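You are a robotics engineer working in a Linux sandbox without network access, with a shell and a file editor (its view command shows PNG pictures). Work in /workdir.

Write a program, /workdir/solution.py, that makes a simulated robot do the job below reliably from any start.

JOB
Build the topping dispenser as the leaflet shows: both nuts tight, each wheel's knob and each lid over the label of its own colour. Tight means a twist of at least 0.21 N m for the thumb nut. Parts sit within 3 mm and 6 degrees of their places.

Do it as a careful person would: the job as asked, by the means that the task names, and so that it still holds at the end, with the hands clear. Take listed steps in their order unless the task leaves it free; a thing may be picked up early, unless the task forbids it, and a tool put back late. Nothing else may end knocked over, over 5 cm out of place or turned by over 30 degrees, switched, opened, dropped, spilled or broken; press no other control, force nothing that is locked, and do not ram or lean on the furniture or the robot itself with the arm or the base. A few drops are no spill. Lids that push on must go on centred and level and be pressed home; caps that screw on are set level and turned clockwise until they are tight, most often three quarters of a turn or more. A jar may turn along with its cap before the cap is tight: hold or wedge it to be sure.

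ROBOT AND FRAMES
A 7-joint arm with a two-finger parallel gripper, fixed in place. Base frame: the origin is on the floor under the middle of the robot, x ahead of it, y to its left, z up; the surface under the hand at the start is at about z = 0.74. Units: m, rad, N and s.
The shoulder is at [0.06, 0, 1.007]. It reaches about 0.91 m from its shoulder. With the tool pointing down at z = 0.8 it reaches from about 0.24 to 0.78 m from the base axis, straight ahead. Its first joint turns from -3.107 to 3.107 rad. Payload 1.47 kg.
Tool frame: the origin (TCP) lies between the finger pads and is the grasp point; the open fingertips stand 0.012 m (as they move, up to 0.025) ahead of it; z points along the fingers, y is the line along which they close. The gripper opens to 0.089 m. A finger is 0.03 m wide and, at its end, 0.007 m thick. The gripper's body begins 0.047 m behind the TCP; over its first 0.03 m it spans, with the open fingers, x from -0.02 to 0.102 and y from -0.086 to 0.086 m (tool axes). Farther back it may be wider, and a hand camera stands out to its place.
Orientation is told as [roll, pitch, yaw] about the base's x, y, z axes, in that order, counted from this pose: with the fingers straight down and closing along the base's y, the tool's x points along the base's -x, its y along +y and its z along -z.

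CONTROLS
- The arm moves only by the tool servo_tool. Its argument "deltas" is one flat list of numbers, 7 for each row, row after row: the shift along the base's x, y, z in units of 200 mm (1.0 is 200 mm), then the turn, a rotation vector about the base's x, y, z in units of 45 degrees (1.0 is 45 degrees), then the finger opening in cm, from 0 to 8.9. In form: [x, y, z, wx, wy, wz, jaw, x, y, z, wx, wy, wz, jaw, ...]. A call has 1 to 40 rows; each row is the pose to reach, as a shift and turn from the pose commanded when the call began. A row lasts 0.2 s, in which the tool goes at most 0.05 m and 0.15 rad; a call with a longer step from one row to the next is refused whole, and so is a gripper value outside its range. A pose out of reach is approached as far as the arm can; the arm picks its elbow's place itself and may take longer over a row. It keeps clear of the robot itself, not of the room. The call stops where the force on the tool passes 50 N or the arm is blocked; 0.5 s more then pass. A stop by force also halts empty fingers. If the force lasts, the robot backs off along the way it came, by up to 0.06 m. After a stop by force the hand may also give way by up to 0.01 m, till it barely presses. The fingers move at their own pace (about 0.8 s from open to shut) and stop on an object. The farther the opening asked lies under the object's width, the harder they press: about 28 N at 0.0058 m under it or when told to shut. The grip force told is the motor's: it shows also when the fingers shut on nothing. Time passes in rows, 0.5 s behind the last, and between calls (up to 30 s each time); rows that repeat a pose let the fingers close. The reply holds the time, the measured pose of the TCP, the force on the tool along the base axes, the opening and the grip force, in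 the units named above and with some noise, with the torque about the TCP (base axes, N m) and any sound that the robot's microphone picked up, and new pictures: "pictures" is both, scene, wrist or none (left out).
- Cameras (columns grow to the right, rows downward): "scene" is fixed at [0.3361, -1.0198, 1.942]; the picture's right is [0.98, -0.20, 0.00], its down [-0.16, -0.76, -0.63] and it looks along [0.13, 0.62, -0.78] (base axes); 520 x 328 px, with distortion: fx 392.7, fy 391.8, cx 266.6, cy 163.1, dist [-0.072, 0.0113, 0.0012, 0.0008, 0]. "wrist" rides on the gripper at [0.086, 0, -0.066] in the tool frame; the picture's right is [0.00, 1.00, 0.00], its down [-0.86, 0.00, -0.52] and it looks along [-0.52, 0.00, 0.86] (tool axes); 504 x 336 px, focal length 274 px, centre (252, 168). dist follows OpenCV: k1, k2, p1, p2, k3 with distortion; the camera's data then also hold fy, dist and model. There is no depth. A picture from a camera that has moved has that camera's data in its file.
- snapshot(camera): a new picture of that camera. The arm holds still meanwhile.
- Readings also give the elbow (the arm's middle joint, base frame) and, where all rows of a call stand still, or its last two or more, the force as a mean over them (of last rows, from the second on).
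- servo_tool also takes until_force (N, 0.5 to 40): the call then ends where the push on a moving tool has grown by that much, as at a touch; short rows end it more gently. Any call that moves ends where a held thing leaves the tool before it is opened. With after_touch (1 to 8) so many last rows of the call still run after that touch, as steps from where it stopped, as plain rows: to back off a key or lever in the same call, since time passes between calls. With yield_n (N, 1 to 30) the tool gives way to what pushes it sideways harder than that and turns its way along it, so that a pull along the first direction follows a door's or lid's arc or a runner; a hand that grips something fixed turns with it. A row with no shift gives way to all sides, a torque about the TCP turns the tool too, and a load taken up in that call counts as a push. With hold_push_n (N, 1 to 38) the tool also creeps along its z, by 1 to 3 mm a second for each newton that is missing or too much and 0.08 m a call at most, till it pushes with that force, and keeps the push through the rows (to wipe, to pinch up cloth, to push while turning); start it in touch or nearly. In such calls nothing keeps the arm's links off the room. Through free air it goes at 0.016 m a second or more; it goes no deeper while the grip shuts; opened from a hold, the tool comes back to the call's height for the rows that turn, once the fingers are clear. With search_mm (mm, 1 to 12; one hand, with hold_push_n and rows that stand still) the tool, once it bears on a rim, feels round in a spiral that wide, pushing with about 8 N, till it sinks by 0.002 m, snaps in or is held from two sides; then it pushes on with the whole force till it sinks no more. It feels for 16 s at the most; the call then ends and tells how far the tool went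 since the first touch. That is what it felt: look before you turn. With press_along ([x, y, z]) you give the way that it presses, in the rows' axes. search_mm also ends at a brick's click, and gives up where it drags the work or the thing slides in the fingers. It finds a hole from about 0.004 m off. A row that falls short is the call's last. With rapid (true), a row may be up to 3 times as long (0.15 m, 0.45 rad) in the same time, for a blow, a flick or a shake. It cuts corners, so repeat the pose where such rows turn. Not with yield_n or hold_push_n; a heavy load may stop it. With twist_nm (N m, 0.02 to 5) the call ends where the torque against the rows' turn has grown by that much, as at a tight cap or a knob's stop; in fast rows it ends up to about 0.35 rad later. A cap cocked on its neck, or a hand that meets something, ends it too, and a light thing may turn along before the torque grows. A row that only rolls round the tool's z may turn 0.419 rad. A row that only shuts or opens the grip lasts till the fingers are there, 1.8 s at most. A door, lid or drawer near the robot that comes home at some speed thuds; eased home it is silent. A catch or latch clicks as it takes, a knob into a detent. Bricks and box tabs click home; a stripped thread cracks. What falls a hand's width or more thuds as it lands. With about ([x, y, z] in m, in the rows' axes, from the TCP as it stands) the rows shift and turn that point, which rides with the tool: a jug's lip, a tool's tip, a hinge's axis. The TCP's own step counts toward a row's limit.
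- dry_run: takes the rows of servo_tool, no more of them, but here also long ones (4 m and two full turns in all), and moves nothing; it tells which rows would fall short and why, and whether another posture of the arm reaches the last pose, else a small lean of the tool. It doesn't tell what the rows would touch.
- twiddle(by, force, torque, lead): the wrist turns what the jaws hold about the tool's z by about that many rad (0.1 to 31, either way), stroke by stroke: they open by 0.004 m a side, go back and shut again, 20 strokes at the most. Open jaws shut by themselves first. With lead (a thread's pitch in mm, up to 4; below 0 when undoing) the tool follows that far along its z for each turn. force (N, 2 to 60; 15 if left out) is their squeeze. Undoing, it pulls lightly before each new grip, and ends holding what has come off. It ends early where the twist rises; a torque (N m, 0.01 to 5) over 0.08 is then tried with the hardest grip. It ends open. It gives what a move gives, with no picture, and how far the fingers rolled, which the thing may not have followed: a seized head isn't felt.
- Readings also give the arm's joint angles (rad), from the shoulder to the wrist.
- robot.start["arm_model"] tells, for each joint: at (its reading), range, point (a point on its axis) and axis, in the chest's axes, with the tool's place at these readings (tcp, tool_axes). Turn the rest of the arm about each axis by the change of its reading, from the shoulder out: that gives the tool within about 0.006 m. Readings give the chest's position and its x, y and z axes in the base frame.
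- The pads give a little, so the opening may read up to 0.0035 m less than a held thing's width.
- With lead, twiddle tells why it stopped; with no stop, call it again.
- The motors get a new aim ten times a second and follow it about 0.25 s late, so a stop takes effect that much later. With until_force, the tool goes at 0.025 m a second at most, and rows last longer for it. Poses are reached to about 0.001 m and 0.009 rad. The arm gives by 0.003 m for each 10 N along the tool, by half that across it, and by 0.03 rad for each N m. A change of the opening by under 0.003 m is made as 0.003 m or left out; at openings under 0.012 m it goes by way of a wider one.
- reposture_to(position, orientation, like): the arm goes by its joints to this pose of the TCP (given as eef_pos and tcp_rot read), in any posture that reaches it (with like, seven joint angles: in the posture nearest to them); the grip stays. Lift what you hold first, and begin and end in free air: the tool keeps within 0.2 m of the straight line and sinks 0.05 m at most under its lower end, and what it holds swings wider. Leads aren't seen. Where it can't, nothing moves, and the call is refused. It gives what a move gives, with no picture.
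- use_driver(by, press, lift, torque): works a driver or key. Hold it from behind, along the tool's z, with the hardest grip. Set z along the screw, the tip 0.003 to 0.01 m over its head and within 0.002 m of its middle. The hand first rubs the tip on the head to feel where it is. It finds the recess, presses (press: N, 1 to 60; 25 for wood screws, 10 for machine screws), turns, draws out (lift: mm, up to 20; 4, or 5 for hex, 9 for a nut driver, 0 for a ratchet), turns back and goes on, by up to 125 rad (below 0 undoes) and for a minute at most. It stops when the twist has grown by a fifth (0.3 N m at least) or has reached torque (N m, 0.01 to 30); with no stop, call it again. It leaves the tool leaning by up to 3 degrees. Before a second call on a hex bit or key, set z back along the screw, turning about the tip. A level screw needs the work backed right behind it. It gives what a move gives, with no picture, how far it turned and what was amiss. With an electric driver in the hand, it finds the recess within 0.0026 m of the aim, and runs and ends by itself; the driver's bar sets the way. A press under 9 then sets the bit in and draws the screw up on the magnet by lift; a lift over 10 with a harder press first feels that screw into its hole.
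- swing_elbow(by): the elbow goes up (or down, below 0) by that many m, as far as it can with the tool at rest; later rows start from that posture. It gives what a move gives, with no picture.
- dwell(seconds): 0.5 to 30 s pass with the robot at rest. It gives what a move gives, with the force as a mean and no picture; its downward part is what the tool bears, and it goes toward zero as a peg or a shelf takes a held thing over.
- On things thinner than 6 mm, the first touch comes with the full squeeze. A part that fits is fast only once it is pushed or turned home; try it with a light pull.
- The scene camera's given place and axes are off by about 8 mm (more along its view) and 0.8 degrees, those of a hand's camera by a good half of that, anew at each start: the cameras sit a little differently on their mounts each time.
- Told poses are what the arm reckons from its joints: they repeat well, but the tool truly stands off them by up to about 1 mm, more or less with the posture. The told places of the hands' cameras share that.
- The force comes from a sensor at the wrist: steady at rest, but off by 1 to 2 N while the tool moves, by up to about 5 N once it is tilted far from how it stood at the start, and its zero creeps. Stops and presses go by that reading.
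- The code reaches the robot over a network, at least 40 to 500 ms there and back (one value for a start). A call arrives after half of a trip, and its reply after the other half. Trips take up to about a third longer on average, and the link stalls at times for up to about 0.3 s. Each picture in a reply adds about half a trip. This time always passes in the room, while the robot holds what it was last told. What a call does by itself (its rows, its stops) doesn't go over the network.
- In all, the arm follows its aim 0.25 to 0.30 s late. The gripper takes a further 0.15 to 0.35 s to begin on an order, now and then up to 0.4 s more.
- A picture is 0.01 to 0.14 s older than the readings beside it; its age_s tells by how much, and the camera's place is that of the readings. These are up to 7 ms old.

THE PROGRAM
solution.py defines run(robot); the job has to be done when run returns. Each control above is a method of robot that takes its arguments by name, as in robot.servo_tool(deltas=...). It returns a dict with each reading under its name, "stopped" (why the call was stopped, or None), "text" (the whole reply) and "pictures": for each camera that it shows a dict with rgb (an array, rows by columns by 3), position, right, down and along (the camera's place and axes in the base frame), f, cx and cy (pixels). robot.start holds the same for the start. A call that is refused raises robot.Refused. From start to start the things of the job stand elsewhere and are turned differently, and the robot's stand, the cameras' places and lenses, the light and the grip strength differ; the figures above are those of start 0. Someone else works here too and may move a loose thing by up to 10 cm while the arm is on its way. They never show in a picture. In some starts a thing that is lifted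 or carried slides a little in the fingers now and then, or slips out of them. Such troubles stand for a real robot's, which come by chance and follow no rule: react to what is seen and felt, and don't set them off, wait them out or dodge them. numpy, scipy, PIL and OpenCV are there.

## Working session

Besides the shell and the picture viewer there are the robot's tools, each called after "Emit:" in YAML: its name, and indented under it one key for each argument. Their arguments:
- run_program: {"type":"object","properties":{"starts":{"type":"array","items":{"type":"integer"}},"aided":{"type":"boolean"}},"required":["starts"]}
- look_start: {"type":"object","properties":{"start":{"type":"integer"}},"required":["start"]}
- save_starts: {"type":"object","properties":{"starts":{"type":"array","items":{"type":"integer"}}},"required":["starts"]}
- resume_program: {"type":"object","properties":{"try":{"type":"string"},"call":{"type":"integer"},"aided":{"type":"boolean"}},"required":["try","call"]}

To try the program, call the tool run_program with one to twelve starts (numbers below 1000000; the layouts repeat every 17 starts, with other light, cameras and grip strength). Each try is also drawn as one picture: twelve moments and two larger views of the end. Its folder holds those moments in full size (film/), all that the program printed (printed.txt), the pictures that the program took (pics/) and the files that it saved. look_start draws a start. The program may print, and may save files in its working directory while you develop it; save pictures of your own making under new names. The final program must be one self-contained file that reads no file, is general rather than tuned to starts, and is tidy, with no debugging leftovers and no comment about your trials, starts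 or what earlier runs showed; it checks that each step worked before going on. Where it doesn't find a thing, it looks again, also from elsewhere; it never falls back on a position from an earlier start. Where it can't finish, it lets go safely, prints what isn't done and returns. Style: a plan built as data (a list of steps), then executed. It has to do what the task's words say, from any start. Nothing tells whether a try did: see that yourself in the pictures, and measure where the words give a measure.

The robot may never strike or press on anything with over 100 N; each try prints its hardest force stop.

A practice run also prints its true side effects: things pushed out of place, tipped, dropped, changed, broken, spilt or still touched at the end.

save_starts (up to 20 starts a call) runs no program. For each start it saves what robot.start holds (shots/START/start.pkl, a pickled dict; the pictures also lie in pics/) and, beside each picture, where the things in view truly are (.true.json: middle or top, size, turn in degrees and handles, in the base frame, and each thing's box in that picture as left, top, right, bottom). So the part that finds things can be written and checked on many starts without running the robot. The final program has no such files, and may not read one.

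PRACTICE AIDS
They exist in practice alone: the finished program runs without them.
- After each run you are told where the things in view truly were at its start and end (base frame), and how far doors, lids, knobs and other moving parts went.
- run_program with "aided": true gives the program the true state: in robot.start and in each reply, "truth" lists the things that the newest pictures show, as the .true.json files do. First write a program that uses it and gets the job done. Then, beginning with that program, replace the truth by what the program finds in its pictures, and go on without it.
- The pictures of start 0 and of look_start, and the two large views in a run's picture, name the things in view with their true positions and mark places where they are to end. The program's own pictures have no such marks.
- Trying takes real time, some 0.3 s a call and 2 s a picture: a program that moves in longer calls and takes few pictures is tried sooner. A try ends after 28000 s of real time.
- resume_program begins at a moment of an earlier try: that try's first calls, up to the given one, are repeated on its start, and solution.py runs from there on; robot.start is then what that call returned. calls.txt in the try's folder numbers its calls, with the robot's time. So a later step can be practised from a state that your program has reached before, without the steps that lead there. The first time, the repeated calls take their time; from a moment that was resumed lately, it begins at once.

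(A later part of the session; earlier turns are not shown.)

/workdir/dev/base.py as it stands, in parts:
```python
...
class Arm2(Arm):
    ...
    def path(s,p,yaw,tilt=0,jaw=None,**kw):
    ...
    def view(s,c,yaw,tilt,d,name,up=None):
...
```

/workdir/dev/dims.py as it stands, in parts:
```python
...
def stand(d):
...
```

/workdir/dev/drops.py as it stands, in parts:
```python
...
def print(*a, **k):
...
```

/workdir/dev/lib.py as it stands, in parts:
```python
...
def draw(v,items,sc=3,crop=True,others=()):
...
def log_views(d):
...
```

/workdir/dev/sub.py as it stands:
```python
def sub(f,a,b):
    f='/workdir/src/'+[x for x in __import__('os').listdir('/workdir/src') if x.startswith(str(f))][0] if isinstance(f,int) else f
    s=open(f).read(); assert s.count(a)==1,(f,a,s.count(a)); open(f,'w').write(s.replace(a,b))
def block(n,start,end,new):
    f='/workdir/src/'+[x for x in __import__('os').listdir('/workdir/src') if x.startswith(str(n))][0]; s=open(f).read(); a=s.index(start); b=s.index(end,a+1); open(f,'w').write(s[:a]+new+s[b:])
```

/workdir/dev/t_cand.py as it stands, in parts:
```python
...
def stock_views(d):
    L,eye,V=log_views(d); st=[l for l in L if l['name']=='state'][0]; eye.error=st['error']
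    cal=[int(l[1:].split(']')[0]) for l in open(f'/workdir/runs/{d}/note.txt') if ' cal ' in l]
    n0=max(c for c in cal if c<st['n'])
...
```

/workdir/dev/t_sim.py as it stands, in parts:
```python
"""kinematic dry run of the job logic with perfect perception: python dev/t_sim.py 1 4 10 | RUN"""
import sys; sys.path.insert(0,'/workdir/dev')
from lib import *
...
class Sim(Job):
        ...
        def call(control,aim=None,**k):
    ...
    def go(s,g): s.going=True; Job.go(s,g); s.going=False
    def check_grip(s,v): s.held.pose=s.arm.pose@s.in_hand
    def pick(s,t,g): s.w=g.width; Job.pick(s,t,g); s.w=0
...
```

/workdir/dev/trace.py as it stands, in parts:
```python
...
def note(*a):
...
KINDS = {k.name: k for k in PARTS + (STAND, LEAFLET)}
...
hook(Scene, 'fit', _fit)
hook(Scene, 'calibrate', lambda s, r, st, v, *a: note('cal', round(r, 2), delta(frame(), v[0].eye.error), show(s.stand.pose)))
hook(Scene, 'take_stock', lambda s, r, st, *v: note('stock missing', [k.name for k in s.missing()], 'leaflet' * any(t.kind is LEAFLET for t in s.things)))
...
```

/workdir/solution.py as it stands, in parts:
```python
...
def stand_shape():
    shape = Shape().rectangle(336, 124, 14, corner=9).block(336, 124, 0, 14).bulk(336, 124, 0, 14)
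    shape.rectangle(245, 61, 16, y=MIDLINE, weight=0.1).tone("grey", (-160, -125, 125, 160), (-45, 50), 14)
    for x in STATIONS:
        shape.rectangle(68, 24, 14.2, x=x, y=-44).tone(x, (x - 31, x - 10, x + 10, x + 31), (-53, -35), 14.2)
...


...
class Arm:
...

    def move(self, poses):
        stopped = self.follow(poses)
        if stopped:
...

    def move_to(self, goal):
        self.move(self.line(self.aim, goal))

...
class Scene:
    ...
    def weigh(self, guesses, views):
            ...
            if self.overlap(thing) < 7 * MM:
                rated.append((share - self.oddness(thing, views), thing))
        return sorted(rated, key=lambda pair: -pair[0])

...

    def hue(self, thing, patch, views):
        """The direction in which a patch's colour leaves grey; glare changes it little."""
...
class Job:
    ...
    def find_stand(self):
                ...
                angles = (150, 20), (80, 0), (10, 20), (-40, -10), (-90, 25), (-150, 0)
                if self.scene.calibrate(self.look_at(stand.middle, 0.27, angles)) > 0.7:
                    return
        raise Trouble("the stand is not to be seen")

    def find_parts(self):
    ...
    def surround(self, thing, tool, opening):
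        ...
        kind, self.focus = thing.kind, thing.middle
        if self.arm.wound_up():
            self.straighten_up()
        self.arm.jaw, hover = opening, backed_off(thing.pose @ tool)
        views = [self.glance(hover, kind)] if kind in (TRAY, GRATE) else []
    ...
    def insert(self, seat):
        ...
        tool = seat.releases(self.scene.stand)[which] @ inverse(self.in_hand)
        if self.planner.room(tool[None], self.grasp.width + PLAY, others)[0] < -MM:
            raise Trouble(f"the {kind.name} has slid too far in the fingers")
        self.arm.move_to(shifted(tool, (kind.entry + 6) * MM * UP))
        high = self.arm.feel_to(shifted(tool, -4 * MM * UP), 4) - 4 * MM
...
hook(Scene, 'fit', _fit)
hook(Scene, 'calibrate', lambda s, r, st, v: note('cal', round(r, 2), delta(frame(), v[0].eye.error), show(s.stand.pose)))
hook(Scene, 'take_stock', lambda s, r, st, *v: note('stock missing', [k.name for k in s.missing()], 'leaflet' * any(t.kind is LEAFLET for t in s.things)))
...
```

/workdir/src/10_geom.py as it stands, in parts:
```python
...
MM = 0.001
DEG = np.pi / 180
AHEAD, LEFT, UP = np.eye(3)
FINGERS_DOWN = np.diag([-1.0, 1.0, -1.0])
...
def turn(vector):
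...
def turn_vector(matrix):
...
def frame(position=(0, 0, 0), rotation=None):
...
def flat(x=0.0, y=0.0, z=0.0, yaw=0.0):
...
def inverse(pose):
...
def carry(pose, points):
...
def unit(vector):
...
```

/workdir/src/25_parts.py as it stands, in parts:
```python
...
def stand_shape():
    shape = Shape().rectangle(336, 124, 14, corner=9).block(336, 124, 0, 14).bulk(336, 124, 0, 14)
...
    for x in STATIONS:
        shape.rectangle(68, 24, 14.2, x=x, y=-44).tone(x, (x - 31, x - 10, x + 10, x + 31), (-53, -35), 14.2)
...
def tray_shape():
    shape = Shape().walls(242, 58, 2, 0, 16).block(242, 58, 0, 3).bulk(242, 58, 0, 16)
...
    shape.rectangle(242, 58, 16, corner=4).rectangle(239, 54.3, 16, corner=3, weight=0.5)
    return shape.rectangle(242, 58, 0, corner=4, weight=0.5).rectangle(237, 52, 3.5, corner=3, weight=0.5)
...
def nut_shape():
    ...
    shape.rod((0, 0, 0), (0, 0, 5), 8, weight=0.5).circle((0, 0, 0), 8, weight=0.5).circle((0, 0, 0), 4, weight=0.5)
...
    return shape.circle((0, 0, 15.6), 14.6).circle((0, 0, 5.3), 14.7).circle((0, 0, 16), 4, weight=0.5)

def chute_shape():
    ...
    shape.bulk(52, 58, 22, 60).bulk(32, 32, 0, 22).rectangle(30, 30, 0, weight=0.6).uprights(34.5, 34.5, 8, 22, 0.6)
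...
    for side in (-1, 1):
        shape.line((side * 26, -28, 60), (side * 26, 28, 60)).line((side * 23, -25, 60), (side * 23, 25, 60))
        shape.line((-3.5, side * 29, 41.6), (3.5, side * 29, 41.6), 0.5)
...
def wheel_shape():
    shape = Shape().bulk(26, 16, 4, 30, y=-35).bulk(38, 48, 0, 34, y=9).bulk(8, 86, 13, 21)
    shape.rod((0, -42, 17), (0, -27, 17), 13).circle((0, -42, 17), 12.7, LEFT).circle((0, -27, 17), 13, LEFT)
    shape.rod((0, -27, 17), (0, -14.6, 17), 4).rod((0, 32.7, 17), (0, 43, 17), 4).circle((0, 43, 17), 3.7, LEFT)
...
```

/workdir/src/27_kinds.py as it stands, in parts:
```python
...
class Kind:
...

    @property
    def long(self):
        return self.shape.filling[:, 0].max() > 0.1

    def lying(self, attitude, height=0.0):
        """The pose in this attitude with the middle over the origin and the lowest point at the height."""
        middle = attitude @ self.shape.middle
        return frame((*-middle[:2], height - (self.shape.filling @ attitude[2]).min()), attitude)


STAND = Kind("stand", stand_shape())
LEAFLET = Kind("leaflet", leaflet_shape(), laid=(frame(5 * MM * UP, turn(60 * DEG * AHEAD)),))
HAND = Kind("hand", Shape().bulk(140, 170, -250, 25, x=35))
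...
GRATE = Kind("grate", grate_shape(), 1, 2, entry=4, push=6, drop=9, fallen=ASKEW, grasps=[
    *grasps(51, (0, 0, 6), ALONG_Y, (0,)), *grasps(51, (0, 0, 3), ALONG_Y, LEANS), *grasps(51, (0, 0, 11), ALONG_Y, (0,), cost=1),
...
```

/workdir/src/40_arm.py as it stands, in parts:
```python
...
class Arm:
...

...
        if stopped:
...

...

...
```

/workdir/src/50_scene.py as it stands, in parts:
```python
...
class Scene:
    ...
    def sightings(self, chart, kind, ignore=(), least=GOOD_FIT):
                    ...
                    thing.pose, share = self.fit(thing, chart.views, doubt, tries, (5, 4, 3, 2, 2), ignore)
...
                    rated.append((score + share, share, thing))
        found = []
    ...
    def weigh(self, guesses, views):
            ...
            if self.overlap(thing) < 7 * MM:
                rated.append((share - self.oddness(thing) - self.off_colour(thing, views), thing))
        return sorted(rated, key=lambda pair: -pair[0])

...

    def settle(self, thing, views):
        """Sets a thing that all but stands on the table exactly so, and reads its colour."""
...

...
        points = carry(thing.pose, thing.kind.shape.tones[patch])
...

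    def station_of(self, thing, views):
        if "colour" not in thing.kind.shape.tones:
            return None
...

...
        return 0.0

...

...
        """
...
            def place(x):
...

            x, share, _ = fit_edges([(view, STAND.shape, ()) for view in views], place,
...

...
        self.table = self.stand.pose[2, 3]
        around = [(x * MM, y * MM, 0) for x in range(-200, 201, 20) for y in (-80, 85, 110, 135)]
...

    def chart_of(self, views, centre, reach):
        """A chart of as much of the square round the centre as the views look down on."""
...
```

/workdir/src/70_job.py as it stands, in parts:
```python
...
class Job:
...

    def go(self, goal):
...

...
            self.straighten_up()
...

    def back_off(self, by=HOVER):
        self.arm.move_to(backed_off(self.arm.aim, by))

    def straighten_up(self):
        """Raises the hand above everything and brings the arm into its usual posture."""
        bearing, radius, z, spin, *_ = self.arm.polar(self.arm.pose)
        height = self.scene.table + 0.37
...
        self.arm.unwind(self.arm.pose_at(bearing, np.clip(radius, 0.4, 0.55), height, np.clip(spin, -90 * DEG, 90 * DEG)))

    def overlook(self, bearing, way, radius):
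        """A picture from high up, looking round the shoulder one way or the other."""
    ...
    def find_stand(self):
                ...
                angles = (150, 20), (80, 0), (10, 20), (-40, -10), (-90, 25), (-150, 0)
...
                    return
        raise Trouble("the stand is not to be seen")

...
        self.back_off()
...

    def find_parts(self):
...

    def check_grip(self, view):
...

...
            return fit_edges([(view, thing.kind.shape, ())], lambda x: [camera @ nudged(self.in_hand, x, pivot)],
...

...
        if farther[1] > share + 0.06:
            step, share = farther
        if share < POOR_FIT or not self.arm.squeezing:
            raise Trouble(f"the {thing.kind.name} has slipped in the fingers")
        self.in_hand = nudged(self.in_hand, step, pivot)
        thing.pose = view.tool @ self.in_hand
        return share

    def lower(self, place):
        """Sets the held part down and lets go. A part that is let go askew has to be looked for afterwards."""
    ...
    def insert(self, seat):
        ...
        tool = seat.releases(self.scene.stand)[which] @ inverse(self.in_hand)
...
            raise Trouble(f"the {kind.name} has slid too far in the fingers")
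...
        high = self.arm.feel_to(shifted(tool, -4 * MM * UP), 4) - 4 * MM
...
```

View /tmp/p.png

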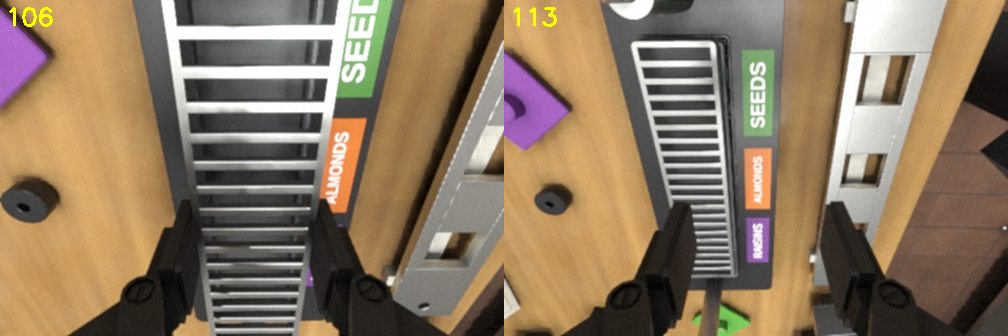

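```bash
cd /workdir && python - <<'E'
import sys; sys.path.insert(0,'dev')
from sub import *
# stand rim, tray grasp
sub(25,'''    shape.rectangle(245, 61, 16, y=MIDLINE, weight=0.1).tone("grey", (-160, -125, 125, 160), (-45, 50), 14)
''','''    shape.rectangle(244, 60, 17, y=MIDLINE, weight=0.1).tone("grey", (-160, -125, 125, 160), (-45, 50), 14)
''')
block(27,'TRAY = Kind(','GRATE = Kind(','''TRAY = Kind("crumb tray", tray_shape(), 1, 2, entry=6, push=8, fallen=ASKEW, grasps=[
    *grasps(58, (0, 0, 7.5), ALONG_Y, (0,)), *grasps(58, (0, 0, 4.5), ALONG_Y, LEANS),
    *off_centre(58, 7.5, (25, 60), (0,)), *off_centre(58, 4.5, (25, 60, 100), LEANS), *off_centre(58, 7.5, (100,), (0,))])
''')
sub(27,'*off_centre(58, 7.5, (25, 60), (0,)), *off_centre(58, 4.5, (25, 60, 100), LEANS), *off_centre(58, 7.5, (100,), (0,))])',
       '*off_centre(58, 7.5, (25, 60, 100), (0,)), *off_centre(58, 4.5, (25, 60, 100), LEANS)])')
# grey patches
sub(25,'''    shape.rectangle(242, 58, 16, corner=4).rectangle(239''','''    shape.tone("grey", range(-100, 101, 40), (-15, 15), 2)
    shape.rectangle(242, 58, 16, corner=4).rectangle(239''')
sub(25,'''    return shape.circle((0, 0, 15.6), 14.6)''','''    shape.tone("grey", (-7, 7), (-7, 7), 10)
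    return shape.circle((0, 0, 15.6), 14.6)''')
sub(25,'''    for side in (-1, 1):
        shape.line((side * 26, -28, 60)''','''    shape.tone("grey", (-20, 20), (-22, 0, 22), 23.5)
    for side in (-1, 1):
        shape.line((side * 26, -28, 60)''')
block(50,'    def hue(self','    def chart_of(','''    def tint(self, thing, patch, views):
        """Which way and how far a patch's colour leaves grey; glare weakens it but does not turn it."""
        points = carry(thing.pose, thing.kind.shape.tones[patch])
        colours = np.vstack([self.grey, *(view.colours(points) + 1 for view in self.best_views(thing, views, 8))]) / self.grey
        return (colours / colours.mean(1, keepdims=True) - 1).mean(0)

    def station_of(self, thing, views):
        if "colour" not in thing.kind.shape.tones:
            return None
        tint = self.tint(thing, "colour", views)
        return max(STATIONS, key=lambda x: tint @ unit(self.labels[x]))

    def off_colour(self, thing, views):
        """How much the colours speak against the thing: tinted where it should be grey, pale, or light at its dark end."""
        tones = thing.kind.shape.tones
        if "grey" in tones:
            return np.clip(2 * (length(self.tint(thing, "grey", views)) - 0.18), 0, 0.3)
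        if "colour" in tones:
            label = self.labels[self.station_of(thing, views)]
            return np.clip(0.5 - self.tint(thing, "colour", views) @ label / (label @ label), 0, 0.3)
        if "dark" in tones:
            dark, clear = (np.vstack([view.colours(carry(thing.pose, tones[patch])) for view in views]) for patch in ("dark", "clear"))
            return 0.2 * (dark.sum() * len(clear) > 0.85 * clear.sum() * len(dark))
        return 0.0

    def calibrate(self, views, rough, upward):
        """Finds the stand's pose and the camera's true place together, and reads the labels. Returns how well that fits.

        The rough pose may be back to front, and off in height by about so many mm.
        """
        def fit(start):
            def place(x):
                return [inverse(view.told @ frame(x[6:9], turn(x[9:]))) @ nudged(start, x[:6], start[:3, 3]) for view in views]

            x, share, _ = fit_edges([(view, STAND.shape, ()) for view in views], place,
                                    np.r_[spread(10, upward, 0, 3), spread(6, 6, 0.6, 0.6)], (14, 10, 7, 5, 3, 2, 2, 1.5))
            return share, nudged(start, x[:6], start[:3, 3]), frame(x[6:9], turn(x[9:]))

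        best, self.stand.pose, views[0].eye.error = max(fit(rough), fit(rough @ flat(yaw=np.pi)), key=lambda result: result[0])
        self.table = self.stand.pose[2, 3]
        around = [(x * MM, y * MM, 0) for x in range(-200, 201, 20) for y in (-80, 85, 110, 135)]
        self.grey, self.wood = (np.median(np.vstack([view.colours(carry(self.stand.pose, points)) for view in views]), 0)
                                for points in (STAND.shape.tones["grey"], around))
        self.labels = {x: self.tint(self.stand, x, views) for x in STATIONS}
        return best

''')
block(50,'    def oddness(self','    def settle(','''    def oddness(self, thing):
        """How much speaks against a pose: the thing sinks into something or rests on nothing."""
        sunk = max(self.overlap(thing) - 2 * MM, 0) * (thing.kind is not WHEEL)
        return 40 * sunk + 0.04 * (min(thing.points[:, 2].min() - self.table, thing.gap(self.things)) > 3 * MM)

''')
sub(50,'share - self.oddness(thing, views), thing','share - self.oddness(thing) - self.off_colour(thing, views), thing')
sub(50,'''                    rated.append((score + share, share, thing))''','''                    share -= 0 if kind is STAND else self.off_colour(thing, chart.views)
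                    rated.append((score + share, share, thing))''')
sub(70,'''                if self.scene.calibrate(self.look_at(stand.middle, 0.27, angles)) > 0.7:
                    return
        raise Trouble("the stand is not to be seen")
''','''                views = self.look_at(stand.middle, 0.27, angles)
                if self.scene.calibrate(views, stand.pose, 4) > 0.7 and self.scene.calibrate(views, self.felt(stand), 0) > 0.7:
                    return
        raise Trouble("the stand is not to be seen")

    def felt(self, stand):
        """The stand's pose at the height that a light touch on its pocket's floor tells."""
        self.arm.jaw = 0.02
        floor = carry(stand.pose, (0, MIDLINE * MM, 14 * MM + fingertip(self.arm.jaw)))
        tool = self.arm.pose_at(*self.arm.polar(frame(floor, FINGERS_DOWN))[:3], 0)
        self.go(backed_off(tool, 0.02))
        higher = self.arm.feel_to(backed_off(tool, -8 * MM), 3) - 8 * MM
        touched = self.arm.reply["stopped"] and abs(higher) < 5 * MM
        self.back_off()
        return shifted(stand.pose, higher * UP) if touched else stand.pose
''')
block(70,'    def check_grip(','    def lower(','''    def check_grip(self, view):
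        """Measures how the part sits in the fingers; it may have slid down or swivelled between the pads."""
        thing, camera, tip = self.held, inverse(view.pose) @ view.tool, fingertip(self.grasp.width)
        pivot = (tip + max(self.load[:, 2].min(), tip - 25 * MM)) / 2 * UP

        def fit(down, swivel):
            return fit_edges([(view, thing.kind.shape, ())], lambda x: [camera @ nudged(self.in_hand, x, pivot)],
                             np.r_[2 * MM, MM, 3 * MM, DEG, 4 * DEG, DEG], (8, 6, 4, 3, 2, 2),
                             np.r_[-down * MM * view.tool[2, :3], 0, swivel * DEG, 0])[:2]

        step, share = fit(0, 0)
        swivels = range(-72, 73, 8) if thing.kind is WHEEL else range(-24, 25, 8) if share < 0.6 else (0,)
        farther = max(itertools.starmap(fit, itertools.product((0, 4, 8), swivels)), key=lambda result: result[1])
        if farther[1] > share + 0.06:
            step, share = farther
        if share < POOR_FIT or not self.arm.squeezing:
            raise Trouble(f"the {thing.kind.name} has slipped in the fingers")
        self.in_hand = nudged(self.in_hand, step, pivot)
        thing.pose = view.tool @ self.in_hand
        return share

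''')
block(70,'    def go(self','    def back_off(','''    @property
    def load(self):
        """The points of the held part in the tool's frame."""
        return carry(self.in_hand, self.held.kind.shape.filling)

    def go(self, goal):
        """Moves the hand to the goal. Where a part that had sagged in the fingers would meet the dispenser, it feels its way."""
        def clear(pose):
            sagged = (Thing(self.held.kind, shifted(pose @ self.in_hand, -by * UP)) for by in (0.02, 0.04, 0.06))
            return all(thing.gap(self.scene.built()) > 8 * MM for thing in sagged)

        route = self.planner.carrying_route(goal, self.held, self.load) if self.held else self.planner.route(goal)
        free = list(itertools.takewhile(clear, route)) if self.held else route
        self.arm.move(free)
        self.arm.move(route[len(free):], until_force=5)

''')
block(70,'    def straighten_up(','    def overlook(','''    def straighten_up(self):
        """Raises the hand above everything and brings the arm into its usual posture."""
        bearing, radius, z, spin, *_ = self.arm.polar(self.arm.pose)
        height = self.scene.table + 0.37
        above = shifted(self.arm.aim, (height - z) * UP)
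        if self.arm.follow(self.arm.line(self.arm.aim, above, 0.04)) and self.arm.pose[2, 3] < height - 0.08:
            self.arm.call("swing_elbow", by=0.3)
            self.arm.move_to(above)
        self.arm.unwind(self.arm.pose_at(bearing, np.clip(radius, 0.4, 0.55), height, np.clip(spin, -90 * DEG, 90 * DEG)))

''')
sub(70,'''        if self.arm.wound_up():
            self.straighten_up()
''','')
sub(70,'''        route = self.planner.carrying_route(goal''','''        if not self.held and self.arm.wound_up():
            self.straighten_up()
        route = self.planner.carrying_route(goal''')
sub(40,'''    def move(self, poses):
        stopped = self.follow(poses)''','''    def move(self, poses, **options):
        stopped = self.follow(poses, **options)''')
sub(40,'''    def move_to(self, goal):
        self.move(self.line(self.aim, goal))''','''    def move_to(self, goal, **options):
        self.move(self.line(self.aim, goal), **options)''')
sub(70,'''        if self.planner.room(tool[None], self.grasp.width + PLAY, others)[0] < -MM:''','''        if not near(tool, tools[which], 0.02, 15 * DEG) or self.planner.room(tool[None], self.grasp.width + PLAY, others)[0] < -MM:''')
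sub(70,'self.arm.move_to(shifted(tool, (kind.entry + 6) * MM * UP))','self.arm.move_to(shifted(tool, (kind.entry + 6) * MM * UP), until_force=6)')
sub('/workdir/dev/trace.py',"lambda s, r, st, v: note('cal'","lambda s, r, st, v, *a: note('cal'")
E
cat > dev/t_grip.py <<'E'
"""replay check_grip on logged grips: python dev/t_grip.py RUN[:n,n] ..."""
import sys; sys.path.insert(0,'/workdir/dev')
from t_sim import *
ims=[]
for a in sys.argv[1:]:
    d,*ns=a.split(':'); ns=[int(x) for x in ns[0].split(',')] if ns else None
    L,eye,V=log_views(d); V={v.n:v for v in V}; out=[]
    notes={int(m[1]):m for m in (re.match(r'\[(\d+)\]\s+grip (.*?) \[(.*?)\] \[(.*?)\] (.*)',l) for l in open(f'/workdir/runs/{d}/note.txt')) if m}
    for l in L:
        if l.get('tag')=='grip' and (not ns or l['n'] in ns):
            v=V[l['n']]; eye.error=l['error']; name,pose=l['items'][0]; m=notes[l['n']]
            D=frame(np.array(m[3].split(),float)*MM,turn(np.array(m[4].split(),float)*DEG)); old=inverse(v.tool)@pose
            j=Job.__new__(Job); j.held=Thing(KINDS[name],pose); j.in_hand=h0=inverse(D)@old; j.grasp=NS(width=v.opening); j.arm=NS(squeezing=True); t0=time.time()
            s=j.check_grip(v); E=j.in_hand@inverse(h0)
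            if ns or not near(old,j.in_hand,.8*MM,1.5*DEG):
                out.append(f"{l['n']} {name[:6]} was {m[3]}|{m[4]} {m[5]} now {np.round(E[:3,3]*1e3,1)} {np.round(turn_vector(E)/DEG,1)} {s:.2f} {time.time()-t0:.1f}s"); ims.append(draw(v,[(j.held.kind.shape,j.held.pose)]))
    for o in out: print(d,re.sub(' +',' ',o),flush=True)
if ims: Image.fromarray(np.hstack([np.array(i) for i in ims[:4]])).save('/tmp/p.png')
E
export OMP_NUM_THREADS=1; python dev/t_grip.py $(ls runs | grep -E '^01[24]_' | sort -r | grep -v 107) && python dev/t_grip.py 014_start102:187,260 014_start104:273
```

```text
014_start115 106 grate was -6.2 -0.5 -0.5|-0. 0.2 0.1 0.64 now [ 1.3 -0.5 -0.3] [-0. 0.3 0.1] 0.56 0.2s
014_start114 106 crumb was -0.5 0.5 -0.6| 0.1 1.3 -0.5 0.6 now [0. 0. 0.5] [ 0. -0.2 -1.1] 0.73 0.0s
014_start114 354 hopper was -0.7 -0.2 1.2|-0.3 -0. -0.5 0.6 now [-1.5 0.6 2.4] [ 0.2 0.2 -0.5] 0.57 0.3s
014_start113 56 crumb was -0.1 0. 0.3|0. 0.1 1.2 0.76 now [ 0.6 0.3 -0.6] [ 0.1 -2.3 0.5] 0.60 0.2s
014_start113 73 grate was -4. -0.5 -0.2|-0. -0.2 0.4 0.71 now [-0.5 -0.4 0.3] [-0. 0.2 0.3] 0.62 0.0s
014_start111 386 lid was 0.3 -1.6 -0.5|-0.6 -0.1 0.7 0.51 now [ 2.4 -0.3 -2.1] [-0.1 -0.4 0.6] 0.57 0.2s
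014_start109 208 paddle was 1. -0.3 -1.2| 0.2 -2.5 -0.3 0.52 now [ 1.4 -0.2 -1.2] [ 0.7 -5.5 -0.4] 0.58 0.5s
014_start108 130 grate was -3.4 -0.3 -0.1|-0. 0.1 0.2 0.71 now [ 0.2 -0.3 0.4] [-0. 0.4 0.2] 0.64 0.0s
014_start105 199 crumb was -1.9 -0.4 1.6| 0. 5.3 -0.3 0.57 now [-1. 0.1 0.2] [-0.1 3.9 -0.8] 0.71 0.2s
014_start104 273 paddle was 2.4 0.5 -0.1| 0.1 -5.1 -0.1 0.64 now [-0.2 0.2 -0.7] [-0.1 2.7 0.2] 0.61 0.4s
014_start102 187 paddle was 0.2 -0.3 10.6| 0.1 -12.9 0.2 0.43 now [ 3. -0.4 9. ] [ -0.5 -18.2 0.2] 0.54 0.5s
014_start102 260 paddle was 2.1 -0.4 11.2| 0.2 -15. -0.4 0.52 now [ 2.9 -0.3 11. ] [ 0.5 -16.7 -0.4] 0.57 0.5s
014_start102 187 paddle was 0.2 -0.3 10.6| 0.1 -12.9 0.2 0.43 now [ 3. -0.4 9. ] [ -0.5 -18.2 0.2] 0.54 0.5s
014_start102 260 paddle was 2.1 -0.4 11.2| 0.2 -15. -0.4 0.52 now [ 2.9 -0.3 11. ] [ 0.5 -16.7 -0.4] 0.57 0.5s
014_start104 273 paddle was 2.4 0.5 -0.1| 0.1 -5.1 -0.1 0.64 now [-0.2 0.2 -0.7] [-0.1 2.7 0.2] 0.61 0.4s
```

View /tmp/p.png

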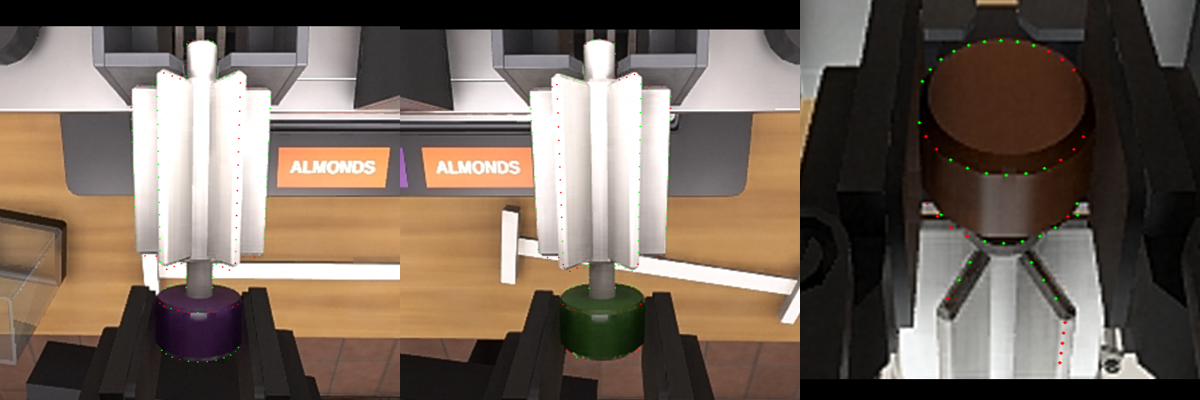

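```bash
cd /workdir && cat > dev/t_model.py <<'E'
"""collect (view, pose) of logged fits per kind into /tmp/fits.pkl"""
import sys; sys.path.insert(0,'/workdir/dev')
from t_sim import *
import os
def collect(tags=('grip','fit')):
    out={}
    for d in sorted(x for x in os.listdir('/workdir/runs') if re.match(r'01[24-9]_',x)):
        L=pickle.load(open(f'/workdir/runs/{d}/log.pkl','rb')); C={l['n']:l['reply'] for l in L if 'reply' in l}
        st=[l for l in L if l['name']=='state']
        if not st: continue
        notes={int(m[1]):m for m in (re.match(r'\[(\d+)\]\s+(?:grip|fit) (.*?) \[(.*?)\] \[(.*?)\] (.*)',l) for l in open(f'/workdir/runs/{d}/note.txt')) if m}
        for l in L:
            if l.get('tag') in tags:
                name,pose=l['items'][0]; m=notes[l['n']]; D=frame(np.array(m[3].split(),float)*MM,turn(np.array(m[4].split(),float)*DEG))
                out.setdefault((name,l['tag']),[]).append(dict(d=d,n=l['n'],pic=C[l['n']]['pictures']['wrist'],opening=C[l['n']]['opening'],eye=(st[0]['mount'],l['error']),pose=pose,D=D))
    return out
def view_of(e): return View({**e['pic'],'rgb':cv2.imdecode(e['pic']['rgb'],1)},Eye(*e['eye']),e['opening'])
if __name__=='__main__':
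    o=collect(); pickle.dump(o,open('/tmp/fits.pkl','wb')); print({k:len(v) for k,v in o.items()})
E
export OMP_NUM_THREADS=1; python dev/t_model.py; cat > /tmp/w.py <<'E'
import sys; sys.path.insert(0,'/workdir/dev')
from t_model import *
F=pickle.load(open('/tmp/fits.pkl','rb')); ims=[]
for name,idx in (('paddle wheel',(0,1,2,5)),('lid',(0,1,8,20)),('grate',(0,5)),('hopper',(0,4))):
    for i in idx:
        e=F[name,'grip'][i]; v=view_of(e); p=v.tool@inverse(e['D'])@inverse(v.tool)@e['pose']
        p,s=refine(KINDS[name].shape,p,[v],(),spread(1,1,1,1),(4,3,2,2)); ims.append(np.array(draw(v,[(KINDS[name].shape,p)],sc=3,crop=False).resize((504,336),Image.LANCZOS)))
Image.fromarray(np.vstack([np.hstack(ims[i:i+3]) for i in (0,3,6,9)])).save('/tmp/q.png')
E
python /tmp/w.py
```

```text
{('crumb tray', 'fit'): 22, ('crumb tray', 'grip'): 40, ('grate', 'fit'): 21, ('grate', 'grip'): 16, ('bridge plate', 'fit'): 16, ('bridge plate', 'grip'): 14, ('thumb nut', 'fit'): 36, ('thumb nut', 'grip'): 27, ('chute', 'fit'): 66, ('chute', 'grip'): 61, ('paddle wheel', 'fit'): 49, ('paddle wheel', 'grip'): 46, ('hopper', 'fit'): 47, ('hopper', 'grip'): 46, ('lid', 'fit'): 50, ('lid', 'grip'): 50}
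```

View /tmp/q.png

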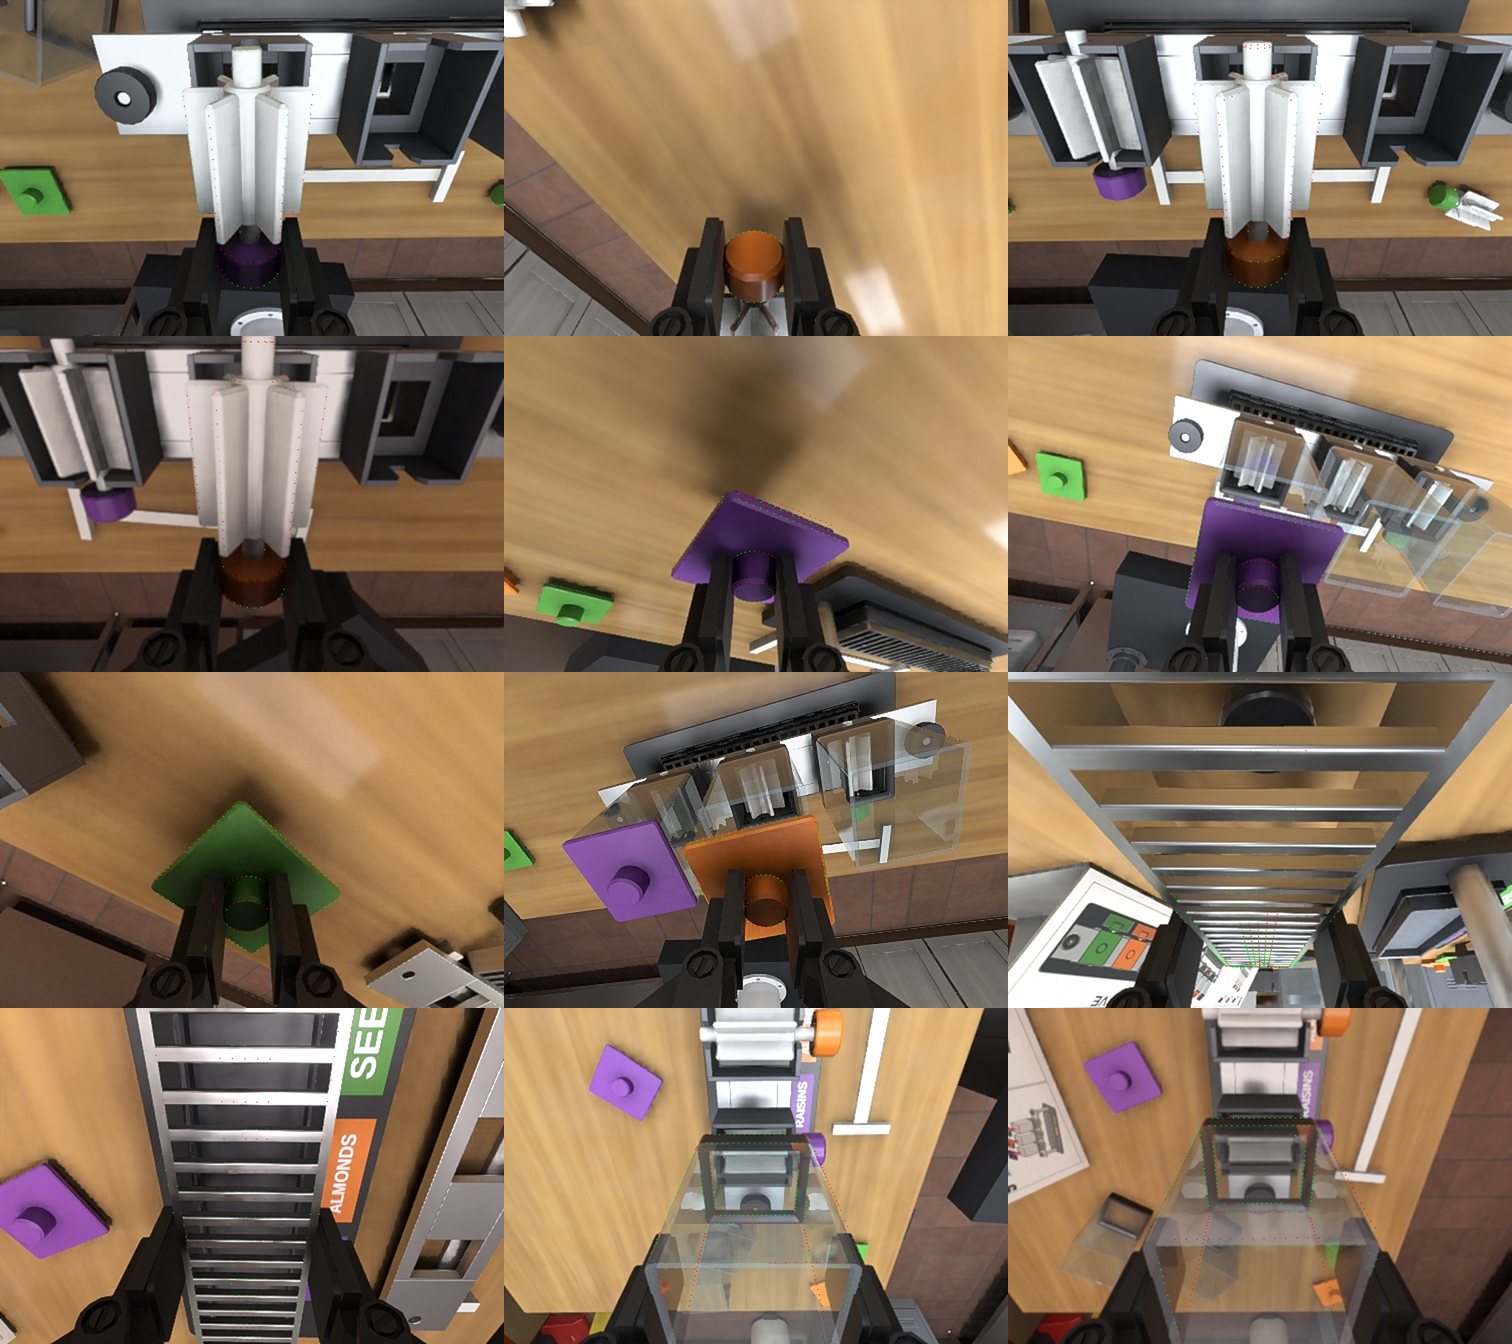

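```bash
cd /workdir && python - <<'E'
import sys; sys.path.insert(0,'dev')
from sub import *
block(70,'    def check_grip(','    def lower(','''    def check_grip(self, view):
        """Measures how the part sits in the fingers; it may have slid down or swivelled between the pads."""
        thing, camera, tip = self.held, inverse(view.pose) @ view.tool, fingertip(self.grasp.width)
        pivot = (tip + max(self.load[:, 2].min(), tip - 25 * MM)) / 2 * UP
        lengthwise = 0.02 if thing.kind in (TRAY, GRATE) and self.grasp.upright else 2

        def fit(down, swivel, reaches=(8, 6, 4, 3, 2, 2)):
            return fit_edges([(view, thing.kind.shape, ())], lambda x: [camera @ nudged(self.in_hand, x, pivot)],
                             np.r_[lengthwise * MM, MM, 3 * MM, DEG, 4 * DEG, DEG], reaches,
                             np.r_[-down * MM * view.tool[2, :3], 0, swivel * DEG, 0])[:2]

        step, share = fit(0, 0, (4, 3, 3, 2, 2))
        swivels = range(-72, 73, 8) if thing.kind is WHEEL else range(-24, 25, 8) if share < 0.6 else (0,)
        farther = max(itertools.starmap(fit, itertools.product((0, 4, 8), swivels)), key=lambda result: result[1])
        if farther[1] > share + 0.06:
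            step, share = farther
        if share >= POOR_FIT:
            self.in_hand = nudged(self.in_hand, step, pivot)
        thing.pose = view.tool @ self.in_hand
        return share >= POOR_FIT and self.arm.squeezing

''')
sub(25,'.circle((0, -42, 17), 12.7, LEFT).circle((0, -27, 17), 13, LEFT)','.circle((0, -41.5, 17), 13, LEFT).circle((0, -27, 17), 13, LEFT)\n    shape.circle((0, -43, 17), 11.5, LEFT, weight=0.45)')
E
cat > /tmp/w.py <<'E'
import sys; sys.path.insert(0,'/workdir/dev')
from t_model import *
F=pickle.load(open('/tmp/fits.pkl','rb'))
for name in sys.argv[1:]:
    name=[k for k in KINDS if name in k][0]; A=[];B=[]
    for e in F[name,'grip']:
        v=view_of(e); j=Job.__new__(Job); j.held=Thing(KINDS[name],e['pose']); j.in_hand=h0=inverse(e['D'])@inverse(v.tool)@e['pose']; j.grasp=NS(width=v.opening,upright=tilt(h0)>3); j.arm=NS(squeezing=True)
        j.check_grip(v); f=lambda h:np.r_[(carry(h,j.held.kind.shape.middle)-carry(h0,j.held.kind.shape.middle))/MM,difference(h0,h)[1]/DEG]
        A.append(f(e['D']@h0)); B.append(f(j.in_hand))
        if np.abs(A[-1]-B[-1]).max()>1.6: print('  ',e['d'],e['n'],A[-1].round(1),B[-1].round(1))
    for X in (A,B): X=np.array(X); m=np.median(X,0); print(name,m.round(1),np.percentile(np.abs(X-m),80,axis=0).round(1))
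E
export OMP_NUM_THREADS=1; python /tmp/w.py tray grate bridge nut chute hopper > /tmp/a.txt & python /tmp/w.py wheel lid > /tmp/b.txt; wait; cat /tmp/a.txt /tmp/b.txt
```

```text
   014_start113 56 [-0.1  0.   0.3  0.   0.1  1.2] [-0.1  0.3 -0.6  0.1 -2.3  0.5]
crumb tray [-0.  -0.1 -0.1  0.  -0.1 -0.1] [0.1 0.4 0.7 0.  0.6 0.3]
crumb tray [-0.  -0.  -0.1  0.  -0.1 -0.1] [0.  0.4 0.6 0.1 0.6 0.4]
   014_start108 130 [-3.4 -0.3 -0.1 -0.   0.1  0.2] [ 0.  -0.3 -0.4 -0.   0.   0.2]
   014_start113 73 [-4.1 -0.5 -0.2  0.  -0.2  0.4] [ 0.  -0.5  0.1  0.   0.1  0.4]
   014_start115 106 [-6.1 -0.5 -0.5  0.   0.2  0.1] [-0.  -0.5 -0.4 -0.  -0.4  0.1]
grate [-0.1 -0.3  0.1 -0.   0.  -0. ] [0.8 0.4 0.7 0.  0.5 0.2]
grate [-0.  -0.3 -0.1 -0.  -0.   0. ] [0.  0.4 0.8 0.  0.4 0.3]
bridge plate [ 0.1 -0.3 -0.2  0.   0.3  0. ] [0.5 0.4 0.4 0.2 0.4 0.3]
bridge plate [ 0.1 -0.3 -0.2  0.   0.3 -0. ] [0.5 0.4 0.4 0.2 0.4 0.3]
   014_start102 115 [-0.2 -0.3 -0.3  0.   2.4 -0. ] [-0.6 -0.3  0.3  0.  -0.5 -0. ]
thumb nut [-0.2 -0.3  0.2  0.   0.4 -0. ] [0.5 0.4 0.5 0.1 1.  0. ]
thumb nut [-0.1 -0.3  0.2  0.   0.4  0. ] [0.5 0.4 0.4 0.  1.2 0. ]
chute [-0.2 -0.1  0.3  0.1 -0.1 -0.1] [0.6 0.4 0.5 0.2 0.3 0.2]
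chute [-0.2 -0.1  0.3  0.1 -0.1 -0.1] [0.6 0.4 0.5 0.2 0.3 0.2]
   012_start1 465 [ 0.5 -0.1  3.1  0.1  2.6 -0. ] [ 0.2 -0.1  5.8  0.   0.8  0. ]
   014_start104 345 [-0.7  0.5 -0.7 -0.6 -0.4 -0.2] [-1.4  0.8  1.  -0.3  0.3 -0.2]
   014_start108 314 [-1.  -0.5  2.5  0.2  0.4  0.1] [ 0.4 -0.4 -0.1  0.4 -0.   0.1]
hopper [-0.6 -0.2  1.1 -0.   0.2 -0. ] [1.1 0.4 1.4 0.3 0.5 0.2]
hopper [-0.3 -0.2  0.9  0.   0.2  0. ] [0.8 0.4 1.  0.4 0.4 0.2]
   014_start102 187 [ -3.3  -0.2  19.    0.1 -12.9   0.2] [ -2.5  -0.1  20.2  -0.3 -17.8   0.2]
   014_start102 260 [ -2.2  -0.7  20.9   0.2 -15.   -0.4] [ -2.   -0.8  21.7   0.5 -16.6  -0.5]
   014_start102 292 [-0.3  1.4 -0.1 -0.3  0.5  1.7] [-0.8  0.8  1.1  0.1 -1.3  0.6]
   014_start104 273 [ 1.5  0.6 -3.6  0.1 -5.1 -0.1] [ 0.1  0.2  1.7 -0.2  2.1  0.3]
paddle wheel [ 0.4 -0.1 -1.   0.1  0.8 -0.1] [0.8 0.5 1.1 0.5 1.2 0.4]
paddle wheel [ 0.4 -0.1 -0.9  0.1  0.8 -0. ] [0.7 0.5 1.  0.6 1.3 0.4]
   014_start108 339 [ 1.6 -0.5 -0.8 -0.4 -0.   0. ] [-0.4  0.5  0.4  0.2  0.4 -0.2]
   014_start111 386 [ 0.2 -1.2 -0.5 -0.6 -0.1  0.7] [ 2.2 -0.1 -2.1 -0.1 -0.4  0.6]
lid [ 0.2 -0.3 -0.   0.  -0.4  0. ] [0.8 0.5 0.8 0.2 0.8 0.4]
lid [ 0.1 -0.3  0.   0.  -0.4  0.1] [0.6 0.5 0.7 0.2 0.9 0.4]
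```

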